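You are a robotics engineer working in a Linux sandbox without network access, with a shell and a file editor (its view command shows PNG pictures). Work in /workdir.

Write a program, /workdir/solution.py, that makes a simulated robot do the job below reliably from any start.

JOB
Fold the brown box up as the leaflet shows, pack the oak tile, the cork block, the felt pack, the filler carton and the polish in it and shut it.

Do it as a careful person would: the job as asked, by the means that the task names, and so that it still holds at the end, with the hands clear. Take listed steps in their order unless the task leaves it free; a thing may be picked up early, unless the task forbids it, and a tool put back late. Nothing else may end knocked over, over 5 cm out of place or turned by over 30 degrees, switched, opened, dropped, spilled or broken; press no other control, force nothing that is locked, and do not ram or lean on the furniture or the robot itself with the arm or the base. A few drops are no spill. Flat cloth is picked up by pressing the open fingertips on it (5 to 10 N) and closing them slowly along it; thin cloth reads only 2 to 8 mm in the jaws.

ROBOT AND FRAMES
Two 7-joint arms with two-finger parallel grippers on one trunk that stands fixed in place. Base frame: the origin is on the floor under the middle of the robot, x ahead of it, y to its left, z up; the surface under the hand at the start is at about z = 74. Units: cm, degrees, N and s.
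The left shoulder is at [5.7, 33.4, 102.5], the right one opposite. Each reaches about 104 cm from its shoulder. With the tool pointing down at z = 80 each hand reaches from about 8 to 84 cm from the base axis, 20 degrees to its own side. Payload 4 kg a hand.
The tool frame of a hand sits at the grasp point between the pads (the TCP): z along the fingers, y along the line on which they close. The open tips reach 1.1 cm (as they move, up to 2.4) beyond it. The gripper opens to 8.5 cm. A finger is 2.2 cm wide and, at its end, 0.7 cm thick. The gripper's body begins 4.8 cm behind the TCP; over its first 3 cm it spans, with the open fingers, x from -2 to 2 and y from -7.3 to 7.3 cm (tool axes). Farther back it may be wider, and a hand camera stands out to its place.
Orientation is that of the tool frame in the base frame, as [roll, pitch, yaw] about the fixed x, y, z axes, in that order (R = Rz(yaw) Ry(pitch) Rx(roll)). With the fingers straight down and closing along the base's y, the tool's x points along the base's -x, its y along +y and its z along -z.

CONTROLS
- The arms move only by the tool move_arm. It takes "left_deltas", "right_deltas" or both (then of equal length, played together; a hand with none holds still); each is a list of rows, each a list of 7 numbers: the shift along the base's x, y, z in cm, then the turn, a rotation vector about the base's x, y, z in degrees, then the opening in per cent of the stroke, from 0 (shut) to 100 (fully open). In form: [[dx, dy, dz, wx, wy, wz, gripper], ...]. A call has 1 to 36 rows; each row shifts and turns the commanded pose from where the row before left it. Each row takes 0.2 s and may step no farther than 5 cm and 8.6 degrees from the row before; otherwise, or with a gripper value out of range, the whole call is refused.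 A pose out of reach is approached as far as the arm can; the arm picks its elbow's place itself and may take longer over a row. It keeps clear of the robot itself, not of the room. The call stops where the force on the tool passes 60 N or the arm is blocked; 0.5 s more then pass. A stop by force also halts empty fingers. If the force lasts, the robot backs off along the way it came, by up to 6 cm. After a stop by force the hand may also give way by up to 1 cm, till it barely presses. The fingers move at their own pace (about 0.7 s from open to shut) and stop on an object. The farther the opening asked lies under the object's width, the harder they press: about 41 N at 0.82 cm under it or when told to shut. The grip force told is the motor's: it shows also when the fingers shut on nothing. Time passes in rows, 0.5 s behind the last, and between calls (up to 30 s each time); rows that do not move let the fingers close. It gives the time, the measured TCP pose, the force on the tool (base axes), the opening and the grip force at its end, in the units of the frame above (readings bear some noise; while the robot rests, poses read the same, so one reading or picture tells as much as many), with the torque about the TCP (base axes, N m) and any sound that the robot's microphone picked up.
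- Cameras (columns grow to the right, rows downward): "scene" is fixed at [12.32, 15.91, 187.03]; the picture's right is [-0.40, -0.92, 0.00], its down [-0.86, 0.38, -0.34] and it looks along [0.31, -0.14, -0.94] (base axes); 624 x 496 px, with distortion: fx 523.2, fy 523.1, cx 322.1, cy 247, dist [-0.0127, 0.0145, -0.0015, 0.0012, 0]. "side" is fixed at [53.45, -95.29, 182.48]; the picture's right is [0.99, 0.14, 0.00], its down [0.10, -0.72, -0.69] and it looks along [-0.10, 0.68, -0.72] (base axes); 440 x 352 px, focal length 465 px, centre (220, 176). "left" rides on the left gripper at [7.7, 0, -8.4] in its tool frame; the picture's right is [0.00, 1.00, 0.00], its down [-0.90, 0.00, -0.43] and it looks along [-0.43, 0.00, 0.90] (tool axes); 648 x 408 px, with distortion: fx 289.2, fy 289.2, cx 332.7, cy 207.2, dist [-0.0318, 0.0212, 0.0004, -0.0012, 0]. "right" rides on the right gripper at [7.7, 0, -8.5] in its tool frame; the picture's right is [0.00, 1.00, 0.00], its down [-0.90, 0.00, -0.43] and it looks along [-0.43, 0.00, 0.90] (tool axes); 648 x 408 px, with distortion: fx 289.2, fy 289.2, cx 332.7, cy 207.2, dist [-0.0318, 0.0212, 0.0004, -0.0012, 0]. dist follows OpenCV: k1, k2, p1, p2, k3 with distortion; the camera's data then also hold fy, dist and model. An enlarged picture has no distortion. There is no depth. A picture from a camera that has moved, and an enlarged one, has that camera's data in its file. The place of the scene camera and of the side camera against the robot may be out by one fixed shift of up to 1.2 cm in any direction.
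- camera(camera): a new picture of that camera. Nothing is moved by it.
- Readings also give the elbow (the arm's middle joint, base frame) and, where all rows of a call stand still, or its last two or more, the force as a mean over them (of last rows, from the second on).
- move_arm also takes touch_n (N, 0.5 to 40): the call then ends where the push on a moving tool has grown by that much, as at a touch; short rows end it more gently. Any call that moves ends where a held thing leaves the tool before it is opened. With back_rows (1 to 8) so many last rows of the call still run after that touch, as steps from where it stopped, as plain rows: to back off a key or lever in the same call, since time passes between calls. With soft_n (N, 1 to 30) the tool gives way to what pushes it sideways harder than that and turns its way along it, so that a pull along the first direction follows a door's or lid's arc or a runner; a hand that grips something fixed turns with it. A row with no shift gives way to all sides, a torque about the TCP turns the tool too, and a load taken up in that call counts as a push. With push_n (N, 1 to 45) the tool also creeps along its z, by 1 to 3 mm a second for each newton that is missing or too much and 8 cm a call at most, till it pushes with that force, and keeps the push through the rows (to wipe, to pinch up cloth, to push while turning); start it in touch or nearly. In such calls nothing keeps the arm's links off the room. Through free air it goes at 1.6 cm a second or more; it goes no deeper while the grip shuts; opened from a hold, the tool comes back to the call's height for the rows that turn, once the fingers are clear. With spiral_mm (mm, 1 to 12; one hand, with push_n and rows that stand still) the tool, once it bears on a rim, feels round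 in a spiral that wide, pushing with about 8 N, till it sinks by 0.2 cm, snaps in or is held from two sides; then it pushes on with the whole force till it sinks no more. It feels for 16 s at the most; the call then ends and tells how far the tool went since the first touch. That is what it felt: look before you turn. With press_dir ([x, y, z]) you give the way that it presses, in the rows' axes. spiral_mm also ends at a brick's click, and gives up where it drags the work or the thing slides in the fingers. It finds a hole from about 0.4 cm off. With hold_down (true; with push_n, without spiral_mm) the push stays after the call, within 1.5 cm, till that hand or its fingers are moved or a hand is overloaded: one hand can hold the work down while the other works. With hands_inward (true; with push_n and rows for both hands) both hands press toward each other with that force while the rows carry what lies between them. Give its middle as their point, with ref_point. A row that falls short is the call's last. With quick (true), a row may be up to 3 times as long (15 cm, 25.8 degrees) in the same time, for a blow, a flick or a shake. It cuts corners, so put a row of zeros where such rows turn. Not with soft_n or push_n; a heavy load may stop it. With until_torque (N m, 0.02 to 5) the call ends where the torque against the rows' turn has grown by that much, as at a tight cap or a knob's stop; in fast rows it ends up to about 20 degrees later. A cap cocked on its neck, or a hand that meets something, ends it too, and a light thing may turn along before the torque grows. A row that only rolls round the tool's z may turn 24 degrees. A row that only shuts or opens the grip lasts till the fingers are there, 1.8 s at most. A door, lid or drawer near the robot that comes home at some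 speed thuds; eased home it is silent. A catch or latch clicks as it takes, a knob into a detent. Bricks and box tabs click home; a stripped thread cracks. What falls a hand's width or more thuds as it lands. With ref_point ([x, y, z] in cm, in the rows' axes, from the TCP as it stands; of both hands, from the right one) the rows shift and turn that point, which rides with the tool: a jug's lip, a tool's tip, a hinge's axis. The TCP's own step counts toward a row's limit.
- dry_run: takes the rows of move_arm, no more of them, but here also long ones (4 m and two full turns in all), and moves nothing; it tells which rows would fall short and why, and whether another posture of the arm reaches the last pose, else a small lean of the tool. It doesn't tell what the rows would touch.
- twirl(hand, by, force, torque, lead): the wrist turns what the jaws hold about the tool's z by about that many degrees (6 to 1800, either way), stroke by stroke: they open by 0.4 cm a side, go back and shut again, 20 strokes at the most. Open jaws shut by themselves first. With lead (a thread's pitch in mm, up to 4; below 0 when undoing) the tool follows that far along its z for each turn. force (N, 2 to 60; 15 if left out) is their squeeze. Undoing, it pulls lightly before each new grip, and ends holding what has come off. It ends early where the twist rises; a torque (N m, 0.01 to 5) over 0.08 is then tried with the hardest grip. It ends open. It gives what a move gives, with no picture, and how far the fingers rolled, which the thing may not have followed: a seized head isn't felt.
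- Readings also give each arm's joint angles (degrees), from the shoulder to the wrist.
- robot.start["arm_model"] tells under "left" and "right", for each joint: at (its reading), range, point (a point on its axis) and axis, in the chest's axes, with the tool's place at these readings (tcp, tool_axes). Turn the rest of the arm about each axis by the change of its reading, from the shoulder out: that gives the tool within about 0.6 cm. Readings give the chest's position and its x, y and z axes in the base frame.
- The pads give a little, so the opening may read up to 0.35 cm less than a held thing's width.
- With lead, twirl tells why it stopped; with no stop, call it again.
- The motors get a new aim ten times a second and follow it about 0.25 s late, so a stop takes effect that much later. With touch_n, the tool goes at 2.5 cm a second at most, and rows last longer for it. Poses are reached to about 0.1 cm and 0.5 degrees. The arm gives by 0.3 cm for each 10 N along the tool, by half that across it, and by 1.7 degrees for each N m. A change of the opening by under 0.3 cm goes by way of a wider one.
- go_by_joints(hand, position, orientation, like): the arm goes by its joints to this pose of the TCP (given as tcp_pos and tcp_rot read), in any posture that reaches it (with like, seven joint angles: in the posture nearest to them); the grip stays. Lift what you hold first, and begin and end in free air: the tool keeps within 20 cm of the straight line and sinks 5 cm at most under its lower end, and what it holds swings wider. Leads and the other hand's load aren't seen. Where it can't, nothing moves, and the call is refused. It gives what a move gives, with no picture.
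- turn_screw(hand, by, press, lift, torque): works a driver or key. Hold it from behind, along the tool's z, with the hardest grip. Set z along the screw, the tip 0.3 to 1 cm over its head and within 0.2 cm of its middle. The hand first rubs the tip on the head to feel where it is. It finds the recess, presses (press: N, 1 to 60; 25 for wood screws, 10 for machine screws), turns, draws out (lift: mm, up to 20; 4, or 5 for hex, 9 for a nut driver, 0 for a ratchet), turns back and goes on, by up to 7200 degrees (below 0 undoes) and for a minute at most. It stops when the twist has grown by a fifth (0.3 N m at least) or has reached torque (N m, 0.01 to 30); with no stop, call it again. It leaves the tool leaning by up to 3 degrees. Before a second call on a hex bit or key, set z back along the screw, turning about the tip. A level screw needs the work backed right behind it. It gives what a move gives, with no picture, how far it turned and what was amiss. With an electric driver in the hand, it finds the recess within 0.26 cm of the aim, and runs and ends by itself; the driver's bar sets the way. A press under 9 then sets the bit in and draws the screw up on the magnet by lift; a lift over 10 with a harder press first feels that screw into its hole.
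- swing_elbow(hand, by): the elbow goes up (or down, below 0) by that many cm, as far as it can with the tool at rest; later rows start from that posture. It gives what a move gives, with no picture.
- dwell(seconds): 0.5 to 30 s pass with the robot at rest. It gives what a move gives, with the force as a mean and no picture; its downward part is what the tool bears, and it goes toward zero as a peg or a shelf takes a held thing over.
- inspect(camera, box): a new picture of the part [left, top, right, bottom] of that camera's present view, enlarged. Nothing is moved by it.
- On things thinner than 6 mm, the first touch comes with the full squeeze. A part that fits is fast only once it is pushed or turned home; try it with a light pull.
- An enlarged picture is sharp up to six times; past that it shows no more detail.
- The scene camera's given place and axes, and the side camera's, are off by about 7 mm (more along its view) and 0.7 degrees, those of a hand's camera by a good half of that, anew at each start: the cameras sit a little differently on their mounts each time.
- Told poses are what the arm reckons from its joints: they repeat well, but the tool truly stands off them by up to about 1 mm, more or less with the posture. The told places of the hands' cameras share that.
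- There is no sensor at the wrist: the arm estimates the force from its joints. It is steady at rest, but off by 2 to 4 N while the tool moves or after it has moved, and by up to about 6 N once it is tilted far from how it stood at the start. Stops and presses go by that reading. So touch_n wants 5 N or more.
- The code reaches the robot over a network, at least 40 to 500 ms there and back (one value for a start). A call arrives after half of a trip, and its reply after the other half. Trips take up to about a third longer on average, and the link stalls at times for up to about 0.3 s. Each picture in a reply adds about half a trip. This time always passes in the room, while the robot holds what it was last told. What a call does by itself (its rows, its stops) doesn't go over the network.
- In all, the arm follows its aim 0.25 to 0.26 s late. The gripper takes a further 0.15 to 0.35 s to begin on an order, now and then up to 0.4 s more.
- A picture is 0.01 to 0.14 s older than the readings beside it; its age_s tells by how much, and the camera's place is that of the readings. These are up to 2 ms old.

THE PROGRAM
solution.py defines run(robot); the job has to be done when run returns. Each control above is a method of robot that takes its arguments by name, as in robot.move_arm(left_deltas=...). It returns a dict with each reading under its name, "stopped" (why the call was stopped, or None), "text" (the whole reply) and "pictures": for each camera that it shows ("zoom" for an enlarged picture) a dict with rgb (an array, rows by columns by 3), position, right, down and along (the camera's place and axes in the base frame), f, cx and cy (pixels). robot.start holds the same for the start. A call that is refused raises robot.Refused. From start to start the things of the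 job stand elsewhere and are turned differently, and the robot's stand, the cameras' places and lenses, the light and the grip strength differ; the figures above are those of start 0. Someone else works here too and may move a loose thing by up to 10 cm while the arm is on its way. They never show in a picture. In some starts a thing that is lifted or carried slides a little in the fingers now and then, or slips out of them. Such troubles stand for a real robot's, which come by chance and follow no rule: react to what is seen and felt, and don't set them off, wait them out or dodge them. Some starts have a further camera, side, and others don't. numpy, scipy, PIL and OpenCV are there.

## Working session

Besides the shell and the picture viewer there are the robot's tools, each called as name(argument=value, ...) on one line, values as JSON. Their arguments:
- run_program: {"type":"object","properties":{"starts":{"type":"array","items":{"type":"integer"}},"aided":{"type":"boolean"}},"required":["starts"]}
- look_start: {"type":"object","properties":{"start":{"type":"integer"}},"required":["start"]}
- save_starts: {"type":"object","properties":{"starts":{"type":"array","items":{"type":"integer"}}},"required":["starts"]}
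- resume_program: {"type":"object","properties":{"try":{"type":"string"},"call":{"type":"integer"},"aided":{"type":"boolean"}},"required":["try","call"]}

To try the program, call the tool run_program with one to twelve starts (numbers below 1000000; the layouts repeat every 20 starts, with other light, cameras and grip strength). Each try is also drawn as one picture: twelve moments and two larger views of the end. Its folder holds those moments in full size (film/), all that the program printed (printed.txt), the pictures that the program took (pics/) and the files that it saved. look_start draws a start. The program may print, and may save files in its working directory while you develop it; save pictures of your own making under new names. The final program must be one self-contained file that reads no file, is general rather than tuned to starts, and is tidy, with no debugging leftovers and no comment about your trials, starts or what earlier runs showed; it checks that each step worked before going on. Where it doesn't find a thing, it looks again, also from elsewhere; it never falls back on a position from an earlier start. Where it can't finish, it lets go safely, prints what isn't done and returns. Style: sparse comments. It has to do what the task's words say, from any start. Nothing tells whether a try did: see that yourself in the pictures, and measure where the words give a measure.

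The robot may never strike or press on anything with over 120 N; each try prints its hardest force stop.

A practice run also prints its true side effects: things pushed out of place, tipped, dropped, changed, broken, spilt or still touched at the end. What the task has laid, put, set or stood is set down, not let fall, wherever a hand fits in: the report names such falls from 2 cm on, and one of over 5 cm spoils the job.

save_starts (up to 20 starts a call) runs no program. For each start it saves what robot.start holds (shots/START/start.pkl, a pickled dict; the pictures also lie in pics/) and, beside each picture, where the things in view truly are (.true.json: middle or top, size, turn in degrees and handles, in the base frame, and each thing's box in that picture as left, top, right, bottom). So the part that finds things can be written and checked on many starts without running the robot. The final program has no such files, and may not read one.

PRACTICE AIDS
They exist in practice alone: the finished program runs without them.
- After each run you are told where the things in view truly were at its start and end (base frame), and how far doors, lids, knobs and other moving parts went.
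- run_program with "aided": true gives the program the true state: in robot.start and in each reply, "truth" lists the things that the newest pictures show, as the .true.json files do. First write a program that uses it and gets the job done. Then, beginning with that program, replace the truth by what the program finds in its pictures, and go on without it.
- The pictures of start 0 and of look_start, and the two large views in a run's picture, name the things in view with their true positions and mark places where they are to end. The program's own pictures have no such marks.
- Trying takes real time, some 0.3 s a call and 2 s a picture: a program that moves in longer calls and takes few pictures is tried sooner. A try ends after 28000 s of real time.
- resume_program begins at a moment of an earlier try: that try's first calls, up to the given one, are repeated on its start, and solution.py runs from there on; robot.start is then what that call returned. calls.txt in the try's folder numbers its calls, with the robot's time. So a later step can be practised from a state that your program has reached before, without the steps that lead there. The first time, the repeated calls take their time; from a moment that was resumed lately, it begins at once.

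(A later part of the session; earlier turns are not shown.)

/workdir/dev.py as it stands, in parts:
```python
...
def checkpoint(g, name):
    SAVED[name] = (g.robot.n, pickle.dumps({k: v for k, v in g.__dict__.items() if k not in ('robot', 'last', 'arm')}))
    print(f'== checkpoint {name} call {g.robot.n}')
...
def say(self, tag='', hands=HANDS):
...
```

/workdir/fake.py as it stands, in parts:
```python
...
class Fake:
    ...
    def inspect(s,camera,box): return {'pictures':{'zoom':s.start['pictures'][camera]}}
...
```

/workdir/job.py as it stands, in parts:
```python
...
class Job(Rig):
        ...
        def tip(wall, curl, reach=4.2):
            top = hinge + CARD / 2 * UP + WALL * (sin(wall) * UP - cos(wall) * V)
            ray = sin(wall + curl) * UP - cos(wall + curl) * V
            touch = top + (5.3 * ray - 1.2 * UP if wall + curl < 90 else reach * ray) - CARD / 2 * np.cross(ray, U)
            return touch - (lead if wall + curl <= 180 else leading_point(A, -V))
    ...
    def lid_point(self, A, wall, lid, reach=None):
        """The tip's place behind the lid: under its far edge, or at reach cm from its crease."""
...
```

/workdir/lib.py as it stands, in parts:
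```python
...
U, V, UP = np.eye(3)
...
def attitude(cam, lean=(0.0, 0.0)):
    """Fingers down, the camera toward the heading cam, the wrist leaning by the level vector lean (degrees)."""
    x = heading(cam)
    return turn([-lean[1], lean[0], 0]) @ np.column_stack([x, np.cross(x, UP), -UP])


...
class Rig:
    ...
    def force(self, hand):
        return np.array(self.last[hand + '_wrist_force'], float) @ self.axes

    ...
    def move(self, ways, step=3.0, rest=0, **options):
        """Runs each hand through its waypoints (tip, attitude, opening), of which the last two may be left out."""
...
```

```bash
cd /workdir && cat job.py && cat dev.py && cat mk.py && cat e2.py && cat fake.py && cat util.py && cat last.py
```

```text
CARD = 0.3
SIDE_U, WALL_V, EAR_V, WALL = 10.15, 10.66, 10.32, 4.9
INNER_EDGE = 20.9
LID_V, FLAP_V, WING_U = 15.55, 35.85, 9.7
WING, FLAP = 4.1, 3.95
CRUISE = 9.0
FINGER = 0.72


def leading_point(A, way):
    """The lowest point of the pads' edge that leads when they go that way."""
    corners = PAD @ A.T
    a, b = corners[np.argsort(corners @ way)[2:]]
    share = np.clip(0.5 + (a[2] - b[2]) / 0.3, 0, 1)
    return a + share * (b - a)


def sole(A):
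    return (PAD @ A.T)[:, 2].min()


def shortening(opening):
    """How far the finger tips draw back from their shut place at that opening."""
    return 5.69 - np.sqrt(5.715 ** 2 - (opening / 2 - 0.55) ** 2)


class Job(Rig):
    def __init__(self, robot):
        super().__init__(robot)
        self.holding = None
        self.leaflet = None

    def strain(self, hand, points, A):
        """How ill an attitude suits these tip places (0 is well), and the arm's spheres at each."""
        cost, shapes = 0.0, []
        for p in points:
            stretch, bend, roll, shape = self.sketch(hand, p, A)
            cost = max(cost, 30 * max(0, stretch - REACH) + max(0, stretch - 66) + 3 * max(0, abs(roll) - 148)
                       + 5 * max(0, bend - 108) + 3 * max(0, 22 - bend) + 25 * max(0, 2.0 - self.leaflet_gap(shape)))
            shapes.append(shape)
        return cost, np.vstack(shapes)

    def leaflet_gap(self, shape):
        if self.leaflet is None:
            return np.inf
        return gap(shape, self.leaflet)

    def roll_to(self, hand, tip, A):
        """The turn about the tool's z from the present attitude to A, the way that the wrist can go."""
        now = self.att(hand)
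        upright = turn(rotvec_between(now[:, 2], A[:, 2])) @ now
        roll = bearing(A[:, 0] @ upright)
        wanted = self.sketch(hand, tip, A)[2] - self.joints(hand)[6] * OUTWARD[hand]
        return roll + 360 * round((wanted - roll) / 360)

    def rank(self, hand, options):
        ranked = []
        for cost, points, A, tag in options:
            strain, shape = self.strain(hand, points, A)
            ranked.append((cost + strain + 0.03 * abs(self.roll_to(hand, points[0], A)), points, A, tag, shape))
        return sorted(ranked, key=lambda r: r[0])

    def plan_pair(self, works, hold_spots):
        """Picks a working hand's way from works, and where and how the other hand holds the card down meanwhile."""
        best = (np.inf,)
        for hand, options in works.items():
            holder = OTHER[hand]
            holds = {}
            for cost, points, A, tag, shape in self.rank(hand, options)[:12]:
                if cost > best[0]:
                    break
                if tag not in holds:
                    leans = [np.array([a, OUTWARD[holder] * b]) for a in (-24, -16, -8, 0, 8) for b in (0, 8, 16, 24, 30)]
                    holds[tag] = self.rank(holder, [(extra + 0.015 * lean @ lean, [np.array(spot, float)], attitude(cam, lean), None)
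                                                    for extra, spot in hold_spots(holder, tag)
                                                    for cam in (0, 90, 180, 270) for lean in leans])
                for more, spots, B, _, other in holds[tag]:
                    if cost + more > best[0]:
                        break
                    total = cost + more + 15 * max(0, 3.0 - gap(shape, other))
                    if total < best[0]:
                        best = (total, hand, A, tag, spots[0], B)
        self.note('plan', best)
        return best[1:]

    def rise(self, hands=HANDS, height=CRUISE):
        ways = {h: [self.tip(h), np.append(self.tip(h)[:2], height)] for h in hands if self.aimed(h)[2] < height - 0.5}
        if ways:
            self.move(ways, step=4.0)
        for h in hands:
            if np.linalg.norm(self.tip(h) - self.aimed(h)) > 0.5:
                self.aim[h] = self.measured(h)

    def travel(self, goals, height=CRUISE):
        """Takes hands over the work to their goals (tip, attitude, opening), apart from each other while they turn."""
        self.rise(list(goals), height)
        begin = {h: (self.aimed(h), self.att(h)) for h in HANDS}
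        rolls = {h: self.roll_to(h, *goals[h][:2]) for h in goals}
        turns = int(np.ceil(max(map(abs, rolls.values())) / 46 - 0.3))
        for apart in (0, 6, 12, 20):
            ways = {}
            for h, (tip, A, grip) in goals.items():
                p, A0 = begin[h]
                via = p + OUTWARD[h] * apart * V
                over = np.append(tip[:2], max(tip[2], height))
                A1 = A0 @ turn(rolls[h] * UP) if turns else A0
                ways[h] = [(via, A0, grip)] + [(via, A0 @ turn(rolls[h] * (k + 1) / turns * UP)) for k in range(turns)]
                ways[h] += [(via + s * (over - via), turn(s * rotvec(A @ A1.T)) @ A1) for s in (1 / 3, 2 / 3, 1)] + [(tip, A)]
            count = len(next(iter(ways.values())))
            least = min(gap(*[self.sketch(h, *(ways[h][i][:2] if h in ways else begin[h]))[3] for h in HANDS]) for i in range(1, count - 2))
            if least > 2.5:
                break
        arrived = self.move(ways, step=4.5)
        for h in goals:
            if not arrived or abs(self.arm[h].swivel(self.joints(h)) - SWIVEL) > 14:
                self.note('elbow', h, self.arm[h].swivel(self.joints(h)))
                self.set_elbow(h)
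        return arrived

    def reach(self, goals, height=CRUISE):
        for _ in range(3):
            if self.travel(goals, height):
                return
        raise Trouble('a hand cannot get to its place')

    def press_point(self, hand, spot, push):
        return np.append(spot[:2], CARD - sole(self.att(hand))) + self.give(hand) @ push

    def press_on(self, hand, goal, way, most):
        """Makes up for the arm's give until the tips are level with the goal along that way."""
        for _ in range(4):
            short = (goal - self.tip(hand)) @ way
            if short < 0.07 or -self.force(hand) @ way > most:
                break
            self.move({hand: [self.aimed(hand) + min(1.2 * short, 0.6) * way]})

    def wait(self, until):
        if until - self.last['time_s'] > 0.5:
            self.last = self.robot.dwell(seconds=until - self.last['time_s'])

    def take_places(self, hand, start, A, spot, B, grip=0):
        self.reach({hand: (np.append(start[:2], CRUISE), A, grip), OTHER[hand]: (np.append(spot[:2], CRUISE), B, 0)})

    def lift_edge(self, hand, spot, hinge, out, width, angle, push, heave):
        """Presses the finger tips against a flat panel's edge and takes it up by friction."""
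        A, holder = self.att(hand), OTHER[hand]
        lead = leading_point(A, -out)
        lead[2] = sole(A)
        edge = hinge + width * out - lead
        self.move({hand: [edge + 0.7 * out + 0.8 * UP], holder: [self.press_point(holder, spot, np.zeros(3)) + 0.8 * UP]})
        C = self.give(hand)
        self.move({hand: [edge + 0.7 * out - 0.15 * UP], holder: [self.press_point(holder, spot, -2 * UP),
                                                                  self.press_point(holder, spot, 0.45 * push * out - 40 * UP)]}, step=0.8)
        self.say('down')
        self.move({hand: [edge - 0.1 * UP - 0.2 * out, edge - 0.1 * out - C @ (push * out)]}, step=0.7, rest=1)
        self.say('in')
        arc = []
        for a in np.degrees(np.append([0.1, 0.3], np.arange(0.6, np.radians(angle) * width + 0.25, 0.5)) / width):
            ray, normal = cos(a) * out + sin(a) * UP, cos(a) * UP - sin(a) * out
            arc.append(hinge + (width - 0.1) * ray - lead + C @ (heave * min(1, a / 6) * normal - push * ray))
        self.move({hand: arc}, rest=1)
        self.say('lift')

    def carry_point(self, hand, C, hinge, out, width, angle, below, push=0.0, heave=0.0):
        """The tip's place while a panel at that angle lies on the side of the fingers, below cm over their end."""
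        A = self.att(hand)
        ray, normal = cos(angle) * out + sin(angle) * UP, cos(angle) * UP - sin(angle) * out
        shank = -A[:, 2]
        shank = unit((shank @ out) * out + shank[2] * UP)
        rim = hinge + CARD / 2 * (UP - normal) + width * ray
        return rim - below * (shank if shank @ normal > 0 else ray) - leading_point(A, -out) + C @ (heave * normal - push * ray)

    def fold_panel(self, name, hinges, out, width, angle, seconds, hold_spots, hands=HANDS):
        """Lifts a flat panel and bends it past upright, so that it stays up when it has sprung back."""
        along = np.cross(UP, out)
        works = {h: [(extra + 0.6 * abs(inward) + 0.03 * inward ** 2 + 0.02 * side ** 2,
                      [hinge + (width + 1.8) * out, hinge + (width + 1.8) * out + 7 * UP, hinge + out + 3.5 * UP, hinge - 2 * out + UP],
                      attitude(bearing(out) + flip, side * along - inward * out), i)
                     for i, (extra, hinge) in enumerate(hinges) for flip in (0, 180)
                     for inward in (0, 4, 8, 12, 16, 20) for side in (-22, -15, -8, 0, 8, 15, 22)] for h in hands}
        hand, A, i, spot, B = self.plan_pair(works, lambda holder, i: hold_spots(holder, hinges[i][1]))
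        hinge = hinges[i][1]
        self.take_places(hand, hinge + (width + 1.8) * out, A, spot, B)
        self.lift_edge(hand, spot, hinge, out, width, 48, 15, 5)
        C = self.give(hand)

        def at(a, *forces):
            return self.carry_point(hand, C, hinge, out, width, a, 1.1, *forces)
        low = np.append((at(16) + 0.5 * out)[:2], 0.2 - sole(A))
        way = [self.tip(hand), at(45) + 0.9 * out + UP, low + 1.5 * UP + 0.3 * out, low]
        way += [at(a, np.interp(a, [45, 90], [6, 0]), np.interp(a, [20, 35, 130], [1, 5, 7])) for a in np.linspace(21, angle, 10)]
        self.move({hand: way}, step=1.8)
        self.say('fold', [hand])
        until = self.last['time_s'] + seconds
        self.press_on(hand, at(angle), cos(angle) * UP - sin(angle) * out, 32)
        self.wait(until)
        self.say('fold', [hand])
        self.move({hand: [at(a) for a in np.linspace(angle, 0.5 * angle, 5)[1:]]})
        self.say('rel', [])

    def hold_down(self, holder, spot, push, others=None):
        self.move({holder: [self.press_point(holder, spot, np.zeros(3)) + 0.8 * UP], **(others or {})})
        self.move({holder: [self.press_point(holder, spot, -2 * UP), self.press_point(holder, spot, push)]}, step=0.8)

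    def fold_ears(self, end):
        """Sweeps both ears at one end round their creases, into the box."""
        hand = 'left' if end > 0 else 'right'
        points = [np.array([side * u, end * v, 3.0]) for side in (1, -1) for u, v in ((15.5, 13.0), (8.0, 4.0))]
        leans = [np.array([a, end * b]) for a in (-24, -20, -16, -12, -8, -4, 0) for b in (8, 16, 24)]
        works = {hand: [(0.01 * lean @ lean + 2 * max(0, -lean[0] - 0.5 * abs(lean[1])), points, attitude(cam, lean), 0)
                        for cam in (0, 90, 180, 270) for lean in leans]}
        _, A, _, spot, B = self.plan_pair(works, lambda *_: [(0, [0, -end * 7.0, 0])])
        for side in (1, -1):
            way = []
            for a in np.linspace(-25, 162, 12):
                ray, normal = cos(a) * end * V - sin(a) * side * U, -sin(a) * end * V - cos(a) * side * U
                # The rising finger keeps the ear's lower edge off the card beneath.
                hinge = np.array([side * (SIDE_U + 0.3), end * EAR_V, np.interp(a, [5, 70, 100, 160], [1.8, 3.3, 3.3, 2.7])])
                stout = max((PAD @ A.T @ normal).max(), 1.4 * abs(A[:, 1] @ normal)) + abs(A[:, 2] @ normal)
                way.append(hinge + 4.3 * ray - (stout + CARD / 2) * normal + A[:, 2])
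            way[0] = np.array([side * (15.8 + 4 * max(0, side * A[0, 2])), end * 12.4, way[0][2]])
            if side > 0:
                self.take_places(hand, way[0], A, spot, B)
                self.hold_down(OTHER[hand], spot, -28 * UP, {hand: [way[0]]})
            else:
                self.move({hand: [np.append(way[0][:2], 8.0), way[0]]})
            self.move({hand: way}, rest=14)
            self.say('ear', [hand])
            off = way[-1] + 3.2 * ray
            self.move({hand: [off, np.append(off[:2], 8.0)]})
            self.say('rel', [])

    def fold_sides(self):
        for side in (-1, 1):
            hinges = [(0.3 * abs(v), np.array([side * SIDE_U, v, 0.0])) for v in (-7, 0, 7)]
            self.fold_panel('side', hinges, side * U, WALL, 154, 7,
                            lambda holder, hinge: [(0, [-side * 5.0, np.clip(hinge[1] + 2 * OUTWARD[holder], -8, 8), 0])])

    def raise_front(self):
        """Raises the front wall and bends the inner wall over the ears."""
        hinge = np.array([0, -WALL_V, 0.0])
        points = [np.array([0, v, z]) for v, z in ((-23, 0), (-12, 9), (-8, 5))]
        works = {'right': [(0.02 * side ** 2, points, attitude(cam, [side, 0]), 0) for cam in (90, 270) for side in (-15, -8, 0)]}
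        hand, A, _, spot, B = self.plan_pair(works, lambda *_: [(0, [0, 7.0, 0])])
        self.take_places(hand, points[0], A, spot, B)
        self.lift_edge(hand, spot, hinge, -V, INNER_EDGE - WALL_V, 33, 11, 2.5)
        self.wait(self.last['time_s'] + 2.5)
        lead = leading_point(A, V)

        def tip(wall, curl, reach=4.2):
            top = hinge + CARD / 2 * UP + WALL * (sin(wall) * UP - cos(wall) * V)
            ray = sin(wall + curl) * UP - cos(wall + curl) * V
            touch = top + (5.3 * ray - 1.2 * UP if wall + curl < 90 else reach * ray) - CARD / 2 * np.cross(ray, U)
            return touch - (lead if wall + curl <= 180 else leading_point(A, -V))
        low = np.array([-lead[0], -INNER_EDGE - 1.7, 0.05 - sole(A)])
        self.move({hand: [self.tip(hand), self.tip(hand) - 1.5 * V + UP, low + 4 * UP, low + 0.5 * UP, low]})
        self.say('rel')
        self.checkpoint('lifted')
        stages = (8, 22), (20, 36), (35, 40), (52, 42), (68, 46), (78, 58), (83, 75), (86, 93, 5.6), (88, 107, 3.6), (88, 125, 3.6)
        self.move({hand: [low + 1.0 * V] + [tip(*stage) for stage in stages]}, step=0.9, rest=15)
        self.say('over')
        self.robot.inspect(camera='side', box=[170,100,330,230])
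        self.rise([hand], 12)
        self.say('rel')
        self.robot.inspect(camera='side', box=[170,100,330,230]); self.robot.camera(camera='right')

    def lock_front(self):
        """Comes down astride the front wall and pinches the inner wall against it, so that the tabs click home."""
        points = [np.array([0, v, z]) for v, z in ((-18, 8), (-9, 2))]
        works = {'right': [(0.02 * side ** 2, points, attitude(cam, [side, 0]), 0) for cam in (0, 180) for side in (-15, -8, 0)]}
        hand, A, _, spot, B = self.plan_pair(works, lambda *_: [(0, [0, 7.0, 0])])

        def inner_pad(v, z, opening):
            return np.array([0, v - opening / 2, z - sole(A) - shortening(opening)]), A, opening / 0.085
        self.reach({hand: inner_pad(-16, 12, 5.8)}, 12)
        self.move({hand: [inner_pad(v, z, 5.8) for v, z in ((-16, 7.8), (-12.7, 7.8), (-9.9, 7.9), (-8.2, 6.8), (-7.2, 5.2), (-7.2, 3.0))]}, step=1.2)
        self.say('down')
        self.move({hand: [inner_pad(-7.4, 2.0, 4.0)] * 3 + [inner_pad(-8.2, 1.0, 2.8)] * 3}, step=0.8)
        self.say('low', [hand])
        for pull in (0.0, 0.5, 1.0, 1.5):
            self.move({hand: [inner_pad(-10.3 - pull, 1.1 + 0.5 * pull, 0)]}, rest=3)
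            self.say('pinch %.2f %.0f' % (self.last['right_width'], self.last['right_gripper_force']), [hand])
            if self.last[hand + '_width'] < 1.25:
                break
        self.move({hand: [inner_pad(-8.8, 1.0, 3.0)]}, rest=3)
        top = np.array([0, -10.2, WALL + CARD - sole(A)])
        self.move({hand: [inner_pad(-8.8, 7, 3.0), (top + 1.5 * UP, A, 0)]}, rest=2)
        self.move({hand: [top, top - self.give(hand) @ (25 * UP)]}, step=0.8, rest=8)
        self.say('seat')
        self.rise([hand])
        self.say('rel')

    def fold_wing(self, side, angle, seconds):
        hinges = [(0.3 * abs(v - 27), np.array([side * WING_U, v, 0.0])) for v in (22.5, 27, 31.5)]
        self.fold_panel('wing', hinges, side * U, WING, angle, seconds,
                        lambda holder, hinge: [(0, [-side * 4.5, np.clip(hinge[1] + 2 * OUTWARD[holder], 19, 31), 0])])

    def fold_flap(self, angle, seconds):
        hinges = [(0.3 * abs(u), np.array([u, FLAP_V, 0.0])) for u in (-5, 0, 5)]
        self.fold_panel('flap', hinges, V, FLAP, angle, seconds, lambda holder, hinge: [(0, [0.5 * hinge[0], 18.0, 0])], ['left'])

    def lid_point(self, A, wall, lid, reach=None):
        """The tip's place behind the lid: under its far edge, or at reach cm from its crease."""
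        top = WALL_V * V + CARD / 2 * UP + WALL * (cos(wall) * V + sin(wall) * UP)
        ray = cos(wall + lid) * V + sin(wall + lid) * UP
        touch = top + (reach * ray if reach else (FLAP_V - LID_V) * ray + 2.0 * A[:, 2]) + CARD / 2 * np.cross(ray, U)
        corners = PAD @ A.T
        if reach:
            return touch - corners[np.argmax(corners @ np.cross(U, ray))] * [0, 1, 1]
        return touch - leading_point(A, -V)

    def raise_back(self):
        hinge, width = np.array([0, WALL_V, 0.0]), FLAP_V - WALL_V + CARD / 2
        points = [np.array([0, v, z]) for v, z in ((38, 0), (33, 13))]
        works = {'left': [(0.02 * side ** 2, points, attitude(cam, [side, 0]), 0) for cam in (90, 270) for side in (-15, -8, 0)]}
        hand, A, _, spot, B = self.plan_pair(works, lambda *_: [(0, [0, -3.5, 0])])
        B = attitude(180, [0, -18])
        self.take_places(hand, points[0], A, spot, B)
        self.lift_edge(hand, spot, hinge, V, width, 50, 6, 1.2)
        A = attitude(90, [0, 25])
        low = np.array([0, FLAP_V + 2.0, 0.15 - sole(A)])
        self.move({hand: [self.tip(hand), np.array([0, 34, 17]), np.array([0, 38, 11]), (low + 3 * UP, A), low, low - 2.5 * V]})
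        self.say('rel', [hand])
        stages = (8, 8), (16, 10), (26, 12), (37, 12), (48, 12), (59, 12), (70, 12), (83, 13, 18), (91, 16, 14)
        self.move({hand: [self.lid_point(A, *stage) for stage in stages]}, step=2.0, rest=25)
        self.say('up', [hand])
        self.move({hand: [self.lid_point(A, *stage) for stage in ((80, 10, 18), (66, 8), (54, 6), (42, 4))]})
        self.say('rel', [hand])

    def shut(self):
        hand, A, B = 'left', attitude(90, [0, 25]), attitude(270, [0, -25])
        self.reach({'right': (np.array([0, -11.0, 9]), B, 0)})
        spot = np.array([0, -11.2, WALL + CARD - 0.2])
        self.move({'right': [spot + UP, spot, spot - self.give('right') @ (20 * UP)]}, step=1.0)
        self.say('hold')
        self.checkpoint('held')
        stages = [(48, 8), (59, 12), (70, 12), (83, 13, 18)] + [(90, a, 14) for a in (16, 30, 42, 54, 66, 76, 82, 87, 91)]
        self.move({hand: [self.lid_point(A, *stage) for stage in stages]}, step=2.0, rest=25)
        self.robot.inspect(camera='side', box=[170,100,330,230])
        self.rise([hand], 18)
        self.say('rel')
        self.robot.inspect(camera='side', box=[170,100,330,230])

# ---- development harness ----
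import pickle, base64, traceback, time
class Spy:
    def __init__(self, robot):
        self.robot, self.start, self.Refused = robot, robot.start, robot.Refused
        self.n = CALL0; self.truth = robot.start.get('truth', []); self.log = []; self.shots = []
    def __getattr__(self, name):
        f = getattr(self.robot, name)
        def call(**kw):
            self.n += 1
            try: r = f(**kw)
            except self.Refused as e:
                print('REFUSED', self.n, name, str(e)[:200]); raise
            if 'truth' in r: self.truth = r['truth']
            for k, v in r.items():
                if 'out of reach' in k: print('SHORT', self.n, k[:5], v)
                if 'sound' in k or 'hear' in k or 'micro' in k: print('SOUND', self.n, k, v)
            if r.get('stopped'): print('STOP', self.n, r['stopped'][:110])
            return r
        return call
SAVED = {}; HIDE = []
def checkpoint(g, name):
    SAVED[name] = (g.robot.n, pickle.dumps({k: v for k, v in g.__dict__.items() if k not in ('robot', 'last', 'arm')}))
    print(f'== checkpoint {name} call {g.robot.n}')
def restore(g):
    if STATE: g.__dict__.update(pickle.loads(base64.b64decode(STATE)))
def true_frame(self):
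    b = {x['name']: x for x in self.robot.truth}['brown box']
    self.origin = np.array([b['centre'][0], b['centre'][1], 74.0])
    self.axes = turn([0, 0, b['yaw']])
def fmt(x):
    if isinstance(x, np.ndarray) and x.shape == (3, 3):
        w = rotvec_between(UP, -x[:, 2]); return f"A({bearing((turn(-w) @ x)[:, 0]):.0f};{w[1]:.0f},{-w[0]:.0f})"
    if isinstance(x, np.ndarray): return str(np.round(x, 2).tolist()).replace(' ', '')
    if isinstance(x, (tuple, list)): return '(' + ' '.join(map(fmt, x)) + ')'
    if isinstance(x, dict): return '{' + ' '.join(f'{k}:{fmt(v)}' for k, v in x.items()) + '}'
    if isinstance(x, float): return f'{x:.2f}'
    return str(x)
def say(self, tag='', hands=HANDS):
    self.robot.log.append(dict(tag=tag, n=self.robot.n, aim=dict(self.aim), o=self.origin, B=self.axes, **{k: v for k, v in self.last.items() if k not in ('pictures', 'text')}))
    s = f"{tag} #{self.robot.n} t={self.last['time_s']:.0f} "
    for h in hands:
        s += f"{h[0]}:{fmt(self.tip(h))} e{fmt((self.tip(h) - self.aimed(h)).round(1))} F{np.round(self.force(h)).astype(int).tolist()} "
    for x in self.robot.truth:
        if x['name'] == 'brown box':
            s += f"box{fmt(self.to_box(x['centre']).round(1)[:2])},{x['yaw'] - bearing(self.axes[:, 0]):.1f}" + (f" TILT{x['tilt']}" if x['tilt'] else '')
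        if 'now' in x and abs(x['now']) > 1.5 and not any(w in x['name'] for w in HIDE):
            s += ' ' + ''.join(w[0] for w in x['name'].split()[2:]) + f"={x['now']:.0f}"
    print(s.replace(', ', ','))
Rig.say = say; Rig.true_frame = true_frame
Rig.note = lambda self, *a: print(' '.join(map(fmt, a)))
Rig.checkpoint = checkpoint
_move = Rig.move
SLOW = [0]
def slow_move(self, ways, step=3.0, rest=0, **o):
    n = max(map(len, ways.values()))
    if n not in SLOW or len(ways) > 1: return _move(self, ways, step, rest, **o)
    for i in range(n):
        ok = _move(self, {h: [w[i]] for h, w in ways.items()}, step, rest if i == n - 1 else 0, **o)
        self.say(f' s{i}', list(ways))
        if not ok: return False
    return True
Rig.move = slow_move
def run(robot):
    spy = Spy(robot)
    g = Job(spy); restore(g)
    try:
        trial(g, spy)
    finally:
        pickle.dump(SAVED, open('saved.pkl', 'wb')); pickle.dump(spy.log, open('log.pkl', 'wb'))
def raw(g, hand, d, w=None, spin=(0, 0, 0), rest=0, tag=''):
    if w is not None: g.grip[hand] = w / 0.085
    n = int(max(1, np.ceil(np.linalg.norm(d) / 1.5), np.ceil(np.linalg.norm(spin) / 6)))
    g.last = g.robot.move_arm(**{hand + '_deltas': [list(g.axes @ np.array(d, float) / n) + list(g.axes @ np.array(spin, float) / n) + [g.grip[hand]]] * n + [[0] * 6 + [g.grip[hand]]] * rest})
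    print(f'#{g.robot.n}', tag, d, fmt(g.tip(hand)), np.round(g.force(hand)).astype(int).tolist(), g.last[hand + '_width'], g.last[hand + '_gripper_force'],
          ' '.join(''.join(w[0] for w in x['name'].split()[2:]) + f"={x['now']:.0f}" for x in g.robot.truth if abs(x.get('now', 0)) > 1.5 and 'ear' not in x['name']))
# usage: mk.py trial.py [run-prefix checkpoint]
import sys,glob,pickle,base64
state,n='',0
if len(sys.argv)>2:
    run=sorted(glob.glob(f'runs/{sys.argv[2]}*'))[-1]
    n,s=pickle.load(open(glob.glob(run+'/**/saved.pkl',recursive=True)[0],'rb'))[sys.argv[3]]
    state=base64.b64encode(s).decode(); print('resume',run,n)
open('solution.py','w').write(open('lib.py').read()+open('vis.py').read()+open('job.py').read()+f'\nSTATE={state!r}\nCALL0={n}\n'+open('dev.py').read()+open(sys.argv[1]).read())
compile(open('solution.py').read(),'solution.py','exec')
def trial(g,robot):
    g.true_frame(); HIDE[:]=['front','inner','top','side','ear']; SLOW[:]=[13]
    g.raise_back(); checkpoint(g,'back'); g.true_frame()
    g.shut()
# kinematic stand-in for the robot: min-norm IK, no contacts
import pickle,numpy as np,sys
from util import truth
class Fake:
    class Refused(Exception): pass
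    def __init__(s,S,start):
        s.S=S; s.start=pickle.load(open(f'shots/{start}/start.pkl','rb')); s.start['truth']=list(truth(start).values())
        st=s.start; s.t=0
        s.arm={h:S.Arm(st['arm_model'][h],np.array(st['chest position']),st['chest axes']) for h in S.HANDS}
        s.q={h:s.arm[h].at.copy() for h in S.HANDS}
        s.cmd={h:list(s.arm[h].forward(s.q[h])[:2]) for h in S.HANDS}; s.w={h:8.5 for h in S.HANDS}
    def reply(s,extra={}):
        S=s.S; r=dict(stopped=None,text='',time_s=s.t,truth=[x for x in s.start['truth']],pictures={},**extra)
        for h in S.HANDS:
            p,R,_,_=s.arm[h].forward(s.q[h])
            r.update({h+'_tcp_pos':p,h+'_tcp_rot':S.Rot.from_matrix(R).as_euler('xyz',degrees=True),h+'_wrist_force':[0,0,0],h+'_joint angles':s.q[h].copy(),h+'_width':s.w[h]})
        return r
    def track(s,h):
        a=s.arm[h]; q=s.q[h]; p,R=s.cmd[h]
        for _ in range(30):
            t,T,pts,ax=a.forward(q); err=np.r_[p-t,20*np.radians(s.S.rotvec(R@T.T))]
            if np.linalg.norm(err)<0.01: break
            J=np.vstack([np.cross(ax,t-pts).T,20*ax.T])
            q=np.clip(q+np.degrees(J.T@np.linalg.solve(J@J.T+1*np.eye(6),err)),a.lo,a.hi)
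        s.q[h]=q; return np.linalg.norm(err)
    def move_arm(s,**kw):
        hs=[h for h in s.S.HANDS if h+'_deltas' in kw]; extra={}
        for i in range(len(kw[hs[0]+'_deltas'])):
            s.t+=0.2
            for h in hs:
                r=kw[h+'_deltas'][i]; s.cmd[h]=[s.cmd[h][0]+r[:3],s.S.turn(r[3:6])@s.cmd[h][1]]; s.w[h]=r[6]*0.085
                e=s.track(h)
                if e>0.3: extra[h+' out of reach']=f'row {i} {e:.1f} {np.round(s.q[h])}'
            sh=[]
            for h in s.S.HANDS:
                p,R,_,_=s.arm[h].forward(s.q[h]); sh.append(s.arm[h].sketch(p+2.4*R[:,2],R,s.arm[h].swivel(s.q[h]))[3])
            if s.S.gap(*sh)<1: print('   CLOSE',round(s.S.gap(*sh),1))
        if extra:
            for h in hs: s.cmd[h]=list(s.arm[h].forward(s.q[h])[:2])
        s.t+=0.65
        return s.reply(extra)
    def go_by_joints(s,hand,position,orientation,like):
        s.t+=1+np.abs(s.q[hand]-like).max()/18
        s.q[hand]=np.array(like); s.cmd[hand]=[np.array(position),s.S.Rot.from_euler('xyz',orientation,degrees=True).as_matrix()]; s.track(hand)
        return s.reply()
    def dwell(s,seconds): s.t+=seconds; return s.reply()
    def camera(s,camera): return {'pictures':{camera:s.start['pictures'][camera]}}
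    def inspect(s,camera,box): return {'pictures':{'zoom':s.start['pictures'][camera]}}
if __name__=='__main__':
    import solution as S,time
    for st in sys.argv[1:]:
        t=time.time(); f=Fake(S,int(st)); g=S.Job(S.Spy(f)); 
        if len(sys.argv)>2: S.Rig.say=lambda *a,**k:None
        print('START',st); S.trial(g,g.robot); print('cpu',round(time.time()-t,1),'sim',round(f.t))
import json,glob,numpy as np,cv2,pickle
from PIL import Image
def load(path):
    c=json.load(open(path[:-4]+'.json')); c['rgb']=np.array(Image.open(path).convert('RGB')); return c
def project(c,P):
    P=np.asarray(P,float)-np.array(c['position'])
    z=P@np.array(c['along']); x=P@np.array(c['right'])/z; y=P@np.array(c['down'])/z
    if c.get('dist') is not None:
        k1,k2,p1,p2,k3=c['dist']; r2=x*x+y*y; s=1+k1*r2+k2*r2*r2+k3*r2**3
        x,y=x*s+2*p1*x*y+p2*(r2+2*x*x), y*s+p1*(r2+2*y*y)+2*p2*x*y
    return np.stack([c['f']*x+c['cx'],c.get('fy',c['f'])*y+c['cy']],-1)
def rect(c,o,yaw,ur,vr,res,z=74.3):
    a=np.radians(yaw); ex=np.array([np.cos(a),np.sin(a),0]); ey=np.array([-np.sin(a),np.cos(a),0])
    U,V=np.meshgrid(np.arange(ur[1],ur[0],-res),np.arange(vr[1],vr[0],-res),indexing='ij')
    P=np.array([o[0],o[1],z])+U[...,None]*ex+V[...,None]*ey
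    m=project(c,P).astype(np.float32)
    return cv2.remap(c['rgb'],m[...,0],m[...,1],cv2.INTER_LINEAR)
def truth(s):
    t={}
    for f in glob.glob(f'shots/{s}/pics/*.true.json'):
        for th in json.load(open(f))['things']: t[th['name']]=th
    return t
# usage: last.py cols scale [slice a:b:c] [run prefix]  -> my/m.png from the latest run's pictures
import sys,glob,os
from mont import mont
if os.path.exists('my/m.png'): os.remove('my/m.png')
run=sorted(glob.glob('runs/'+(sys.argv[4] if len(sys.argv)>4 else '')+'*'))[-1]
fs=[f for f in sorted(glob.glob(run+'/pics/*.png')) if not os.path.basename(f).startswith('000')]
print(run,len(fs))
if len(sys.argv)>3:
    a=sys.argv[3]
    fs=fs[slice(*[int(x) if x else None for x in a.split(':')])] if ':' in a else [fs[int(x)] for x in a.split(',')]
mont(fs,'my/m.png',int(sys.argv[1]),float(sys.argv[2]))
```

```bash
cd /workdir && cat runs/028_start6/printed.txt | cut -c1-220 && ls runs/028_start6 runs/028_start6/film && cat rep.py mont.py
```

```text
plan (0.00 left A(90;-0,-0) 0 [0.0,-3.5,0.0] A(180;-0,-0))
down #109 t=276 l:[-0.04,37.65,0.02] e[-0.0,-0.2,0.2] F[2,0,5] r:[0.12,-3.46,0.26] e[0.9,0.6,2.5] F[1,0,37] box[0.0,0.0],0.0 lf=102 rlw=102 llw=96
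in #110 t=278 l:[-0.01,36.94,0.05] e[-0.0,0.5,0.1] F[1,10,1] r:[0.12,-3.46,0.26] e[0.9,0.6,2.5] F[1,0,37] box[0.0,0.0],0.0 lf=102 rlw=102 llw=96
lift #112 t=288 l:[-0.12,27.37,19.01] e[-0.1,-0.2,-0.0] F[2,1,0] r:[0.09,-3.48,0.25] e[0.9,0.6,2.5] F[0,-1,40] box[-0.1,-0.1],0.0 lf=102 l=5 rlw=102
rel #113 t=291 l:[0.06,36.26,0.65] e[0.1,0.9,0.0] F[1,15,1] box[-0.1,-0.1],0.0 lf=102 l=5 rlw=102 llw=96
up #115 t=303 l:[-0.07,7.48,18.02] e[-0.1,-0.1,0.0] F[0,3,3] box[-0.1,-0.1],0.0 lf=102 l=57 rlw=102 llw=96 bw=58
rel #116 t=305 l:[0.01,28.45,15.64] e[0.0,-0.2,-0.0] F[0,0,2] box[-0.1,-0.1],0.0 lf=102 l=26 rlw=102 llw=96
== checkpoint back call 116
elbow right -24.64
hold #121 t=320 l:[0.09,28.61,15.61] e[0.0,-0.2,-0.0] F[0,2,1] r:[-0.06,-11.27,4.78] e[0.3,0.2,1.1] F[1,0,20] box[0.0,0.0],0.0 lf=102 l=26 rlw=102 llw=96 bw=24
== checkpoint held call 121
 s0 #122 t=321 l:[-0.04,25.35,18.25] e[-0.0,-0.2,-0.0] F[1,1,1] box[0.0,0.0],0.0 lf=102 l=30 rlw=102 llw=96 bw=30
 s1 #123 t=323 l:[0.03,19.88,21.22] e[0.0,-0.2,0.0] F[0,1,1] box[0.0,0.0],0.0 TILT1 lf=102 l=37 rlw=102 llw=96 bw=39
 s2 #124 t=324 l:[0.03,15.27,22.57] e[0.0,-0.2,0.0] F[-1,1,1] box[0.0,0.0],0.0 TILT1 lf=102 l=43 rlw=102 llw=96 bw=46
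 s3 #125 t=325 l:[-0.02,10.27,22.42] e[-0.0,-0.3,-0.0] F[1,2,2] box[0.0,0.0],0.0 TILT1 lf=102 l=50 rlw=102 llw=96 bw=52
 s4 #126 t=327 l:[0.02,7.73,18.12] e[0.0,-0.2,0.0] F[1,1,1] box[0.0,0.0],0.0 lf=102 l=60 rlw=102 llw=96 bw=56
 s5 #127 t=328 l:[0.04,5.13,17.4] e[0.0,0.3,0.6] F[-4,12,11] box[0.1,0.0],0.0 TILT1 lf=102 l=63 rlw=103 llw=98 bw=61
 s6 #128 t=329 l:[0.92,4.09,17.0] e[0.9,1.7,1.9] F[-2,29,33] box[0.7,-0.6],-3.0 lf=102 l=62 llw=99 rlw=105 bw=63
STOP 129 stopped in row 2 (left hand): the force on the tool passed its limit at 73 N (the readings are from after the 
 s7 #129 t=330 l:[1.43,3.29,16.87] e[0.0,0.0,0.0] F[-1,3,7] box[1.2,-1.1],-5.0 lf=102 l=61 llw=100 rlw=104 bw=65
rel #131 t=332 l:[1.39,3.17,17.85] e[-0.0,-0.1,-0.2] F[1,2,0] r:[0.11,-12.25,4.88] e[0.0,-0.0,-0.0] F[-1,-1,5] box[1.2,-1.1],-5.0 lf=102 l=60 llw=96 rlw=102 bw=65
runs/028_start6:
calls.txt
film
film.png
log.pkl
pics
printed.txt
saved.pkl
solution.py

runs/028_start6/film:
00_238s.png
01_253s.png
02_253s.png
03_269s.png
04_269s.png
05_285s.png
06_285s.png
07_303s.png
08_303s.png
09_320s.png
10_320s.png
11_332s.png
def rep(path,*pairs):
    s=open(path).read()
    for a,b in zip(pairs[::2],pairs[1::2]):
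        assert s.count(a)==1,(s.count(a),a)
        s=s.replace(a,b)
    open(path,'w').write(s)
import sys
from PIL import Image, ImageDraw
def mont(files,out,cols,scale=1.0):
    ims=[Image.open(f).convert('RGB') for f in files]
    w=max(i.width for i in ims);h=max(i.height for i in ims)
    rows=(len(ims)+cols-1)//cols
    im=Image.new('RGB',(w*cols,h*rows))
    d=ImageDraw.Draw(im)
    for k,i in enumerate(ims):
        im.paste(i,(w*(k%cols),h*(k//cols)))
        d.text((w*(k%cols)+3,h*(k//cols)+3),'/'.join(files[k].split('/')[-3:]).replace('pics/',''),fill=(255,255,0),font_size=14)
    if scale!=1: im=im.resize((int(im.width*scale),int(im.height*scale)),Image.LANCZOS)
    im.save(out)
if __name__=='__main__':
    mont(sys.argv[4:],sys.argv[1],int(sys.argv[2]),float(sys.argv[3]))
```

View /workdir/start0/pics/000_scene.png

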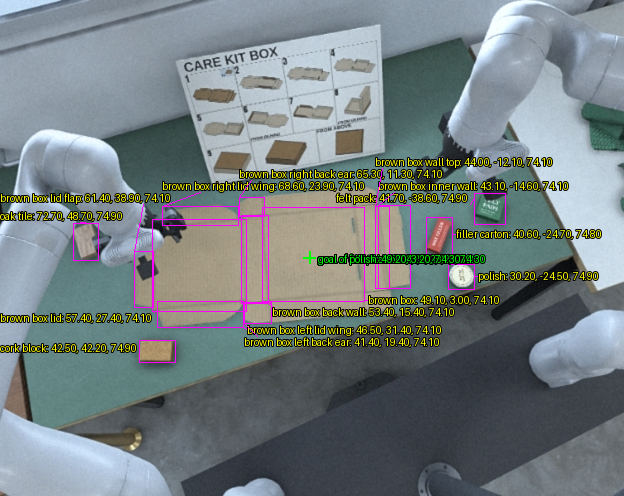

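```bash
cd /workdir
cat > e2.py <<'E'
def trial(g,robot):
    HIDE[:]=['front','inner','top','side']
    A=attitude(90,[0,35]); h='left'
    g.move({h:[(g.lid_point(A,48,8),A)]+[g.lid_point(A,*s) for s in ((42,38,19),(45,35,12),(55,28,4))]},step=2.0); g.say('slid',[h])
    for s in [(68,25,1.5),(80,25,1.5),(93,26,1.5),(95,38,3),(95,48,4.5),(95,58,6),(95,66,8),(95,72,9),(95,76,10),(95,80,11),(94,84,13),(93,88,16),(92,90,18)]:
        ok=g.move({h:[g.lid_point(A,*s)]},step=1.5); g.say(str(s),[h])
        if not ok or np.linalg.norm(g.force(h))>30: break
    robot.inspect(camera='side', box=[170,100,330,230])
    checkpoint(g,'down')
    g.move({h:[g.tip(h)+1.5*UP]},rest=5); g.say('rel')
    g.move({h:[g.tip(h)+5*UP]},rest=5); g.say('rel')
    robot.inspect(camera='side', box=[170,100,330,230])
E
python3 mk.py e2.py 028 held
```

```text
resume runs/028_start6 121
```

resume_program(try="028_start6", call=121, aided=true)

```text
start 6: the program ran to its end; ended at 341 s after 18 calls; force stops 0; side effects: kit box front is still touched; kit box roll is still touched; kit box lid is still touched; picture: runs/029_start6/film.png
truly, at the start (base frame, cm): brown box middle [56.0, 3.6, 74.1], turned -7.0 degrees; oak tile middle [70.5, 50.8, 74.9], turned 162.0 degrees; brown box inside top [56.0, 3.8, 74.3], turned -7.0 degrees; cork block middle [50.4, 53.1, 74.9], turned 1.0 degrees; felt pack middle [41.2, -23.9, 74.9], turned -175.0 degrees; filler carton middle [61.7, -33.3, 74.8], turned -79.0 degrees; polish middle [43.1, -35.5, 74.9], turned -130.0 degrees; brown box left lid wing middle [47.8, 31.0, 74.1], turned to 0.0 degrees (shut 90.0, open 0.0); brown box lid middle [59.3, 29.2, 74.1], turned to 0.0 degrees (shut 90.0, open 0.0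); brown box left back ear middle [45.2, 18.2, 74.1], turned to 0.0 degrees (shut 90.0, open 0.0); brown box left front ear middle [41.8, -7.9, 74.1], turned to -0.0 degrees (shut 90.0, open 0.0); brown box back wall middle [57.7, 16.7, 74.1], turned to -0.0 degrees (shut 90.0, open 0.0); brown box inner wall middle [53.7, -14.9, 74.1], turned to 0.0 degrees (shut 90.0, open 0.0); brown box lid flap middle [60.8, 41.2, 74.1], turned to 0.0 degrees (shut 90.0, open 0.0); brown box wall top middle [54.0, -12.1, 74.1], turned to 0.0 degrees (shut 90.0, open 0.0); brown box front wall middle [54.4, -9.4, 74.1], turned to -0.0 degrees (shut 90.0, open 0.0)
truly, at the end (base frame, cm): brown box middle [55.8, 3.3, 74.1], turned -8.0 degrees; oak tile middle [70.5, 50.8, 74.9], turned 162.0 degrees; cork block middle [50.4, 53.1, 74.9], turned 1.0 degrees; felt pack middle [41.2, -23.9, 74.9], turned -175.0 degrees; filler carton middle [61.7, -33.3, 74.8], turned -79.0 degrees; polish middle [43.1, -35.5, 74.9], turned -130.0 degrees; brown box wall top middle [54.5, -7.0, 79.0], turned to 93.3 degrees (shut 90.0, open 0.0); brown box lid flap middle [54.7, -5.2, 82.8], turned to 102.1 degrees (shut 90.0, open 0.0); brown box front wall middle [54.4, -7.3, 76.6], turned to 89.5 degrees (shut 90.0, open 0.0); brown box inner wall middle [54.5, -6.6, 76.6], turned to 85.9 degrees (shut 90.0, open 0.0); brown box lid middle [56.0, 4.6, 81.9], turned to 77.6 degrees (shut 90.0, open 0.0); brown box left lid wing middle [46.4, 4.9, 80.2], turned to 95.6 degrees (shut 90.0, open 0.0); brown box right lid wing middle [65.1, 2.5, 80.2], turned to 102.0 degrees (shut 90.0, open 0.0); brown box left side middle [45.8, 4.6, 76.6], turned to 90.5 degrees (shut 90.0, open 0.0); brown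 box right side middle [65.9, 2.0, 76.6], turned to 90.5 degrees (shut 90.0, open 0.0); brown box back wall middle [57.2, 14.1, 76.6], turned to 85.9 degrees (shut 90.0, open 0.0)
truly, parts that move: brown box left lid wing turns from 90 (shut) to 0 (open) degrees: 0 at the start, 0 to 95.8 on the way, 95.6 at the end; brown box lid turns from 90 (shut) to 0 (open) degrees: 0 at the start, 0 to 91.5 on the way, 77.6 at the end; brown box left back ear turns from 90 (shut) to 0 (open) degrees: 0 at the start, 0 to 93.1 on the way, 93.1 at the end; brown box left front ear turns from 90 (shut) to 0 (open) degrees: -0 at the start, -0 to -0 on the way, -0 at the end; brown box back wall turns from 90 (shut) to 0 (open) degrees: -0 at the start, -0.2 to 90.6 on the way, 85.9 at the end; brown box inner wall turns from 90 (shut) to 0 (open) degrees: 0 at the start, 0 to 85.9 on the way, 85.9 at the end; brown box lid flap turns from 90 (shut) to 0 (open) degrees: 0 at the start, 0 to 102.4 on the way, 102.1 at the end; brown box wall top turns from 90 (shut) to 0 (open) degrees: 0 at the start, 0 to 93.4 on the way, 93.3 at the end
slid #122 t=324 l:[-0.06,14.9,7.4] e[-0.1,-0.1,-0.1] F[-1,4,3] box[0.0,0.0],0.0 l=44 bw=47 rlw=102 rbe=92 llw=96 lbe=93 lf=102
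(68,25,1.5) #123 t=325 l:[0.07,13.43,5.69] e[0.1,-0.0,0.1] F[1,5,7] box[0.0,0.0],0.0 bw=60 l=51 rbe=92 lbe=93 rlw=102 llw=96
(80,25,1.5) #124 t=326 l:[0.06,12.07,5.92] e[0.1,-0.1,0.1] F[1,3,4] box[0.0,0.0],0.0 bw=72 l=51 rbe=92 lbe=93 rlw=102 llw=96
(93,26,1.5) #125 t=326 l:[0.04,10.61,5.86] e[0.0,-0.1,0.1] F[1,3,5] box[0.0,0.0],0.0 bw=86 rbe=92 lbe=93 l=50 lf=102 rlw=102 llw=96
(95,38,3) #126 t=328 l:[-0.05,9.08,6.65] e[-0.1,-0.1,-0.0] F[-1,4,2] box[0.0,0.0],0.0 bw=91 l=49 rbe=92 lbe=93 lf=102 rlw=102 llw=96
(95,48,4.5) #127 t=329 l:[-0.01,7.64,7.26] e[-0.0,0.0,0.0] F[0,6,3] box[0.0,0.0],0.0 bw=91 l=55 lf=102 rbe=92 lbe=93 rlw=102 llw=96
(95,58,6) #128 t=330 l:[-0.08,3.89,8.49] e[-0.1,-0.2,-0.0] F[0,3,2] box[0.0,0.0],0.0 l=65 lf=102 bw=91 rlw=102 llw=96 lbe=93 rbe=92
(95,66,8) #129 t=331 l:[-0.06,1.64,8.41] e[-0.1,-0.2,0.0] F[-1,2,1] box[0.0,0.0],0.0 l=72 lf=102 rlw=102 llw=96 bw=91 lbe=93 rbe=92
(95,72,9) #130 t=332 l:[-0.08,0.44,7.74] e[-0.1,-0.2,-0.1] F[-2,1,3] box[0.0,0.0],0.0 l=78 lf=102 rlw=102 llw=96 bw=91
(95,76,10) #131 t=333 l:[-0.09,-0.67,7.33] e[-0.1,-0.1,-0.0] F[-2,3,4] box[0.0,0.0],0.0 l=82 lf=102 rlw=102 llw=96 bw=91
(95,80,11) #132 t=333 l:[-0.09,-1.82,6.73] e[-0.1,-0.2,-0.0] F[2,1,3] box[0.0,0.0],0.0 l=85 lf=102 rlw=102 llw=96 bw=91
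(94,84,13) #133 t=335 l:[-0.06,-3.71,6.16] e[-0.1,-0.1,-0.1] F[-1,2,1] box[0.0,0.0],0.0 l=88 lf=102 rlw=102 llw=96 bw=91
(93,88,16) #134 t=336 l:[-0.04,-6.72,5.44] e[-0.0,-0.2,-0.1] F[1,3,3] box[0.0,0.0],0.0 lf=102 l=91 rlw=102 llw=96 bw=91
(92,90,18) #135 t=337 l:[-0.11,-8.62,5.2] e[-0.1,-0.2,0.0] F[-2,3,3] box[0.0,0.0],0.0 lf=102 l=92 llw=96 rlw=102 bw=91
== checkpoint down call 136
rel #137 t=339 l:[-0.18,-8.81,6.65] e[-0.1,-0.2,-0.1] F[0,1,1] r:[-0.05,-11.36,4.74] e[0.3,0.1,1.0] F[-1,0,19] box[0.0,0.0],0.0 lf=102 l=88 llw=96 rlw=102 bw=90
rel #138 t=341 l:[-0.23,-9.07,11.56] e[-0.1,-0.3,-0.1] F[-1,2,1] r:[-0.05,-11.36,4.74] e[0.3,0.1,1.0] F[0,-1,19] box[0.0,0.0],0.0 lf=102 l=78 llw=96 rlw=102 bw=86
```

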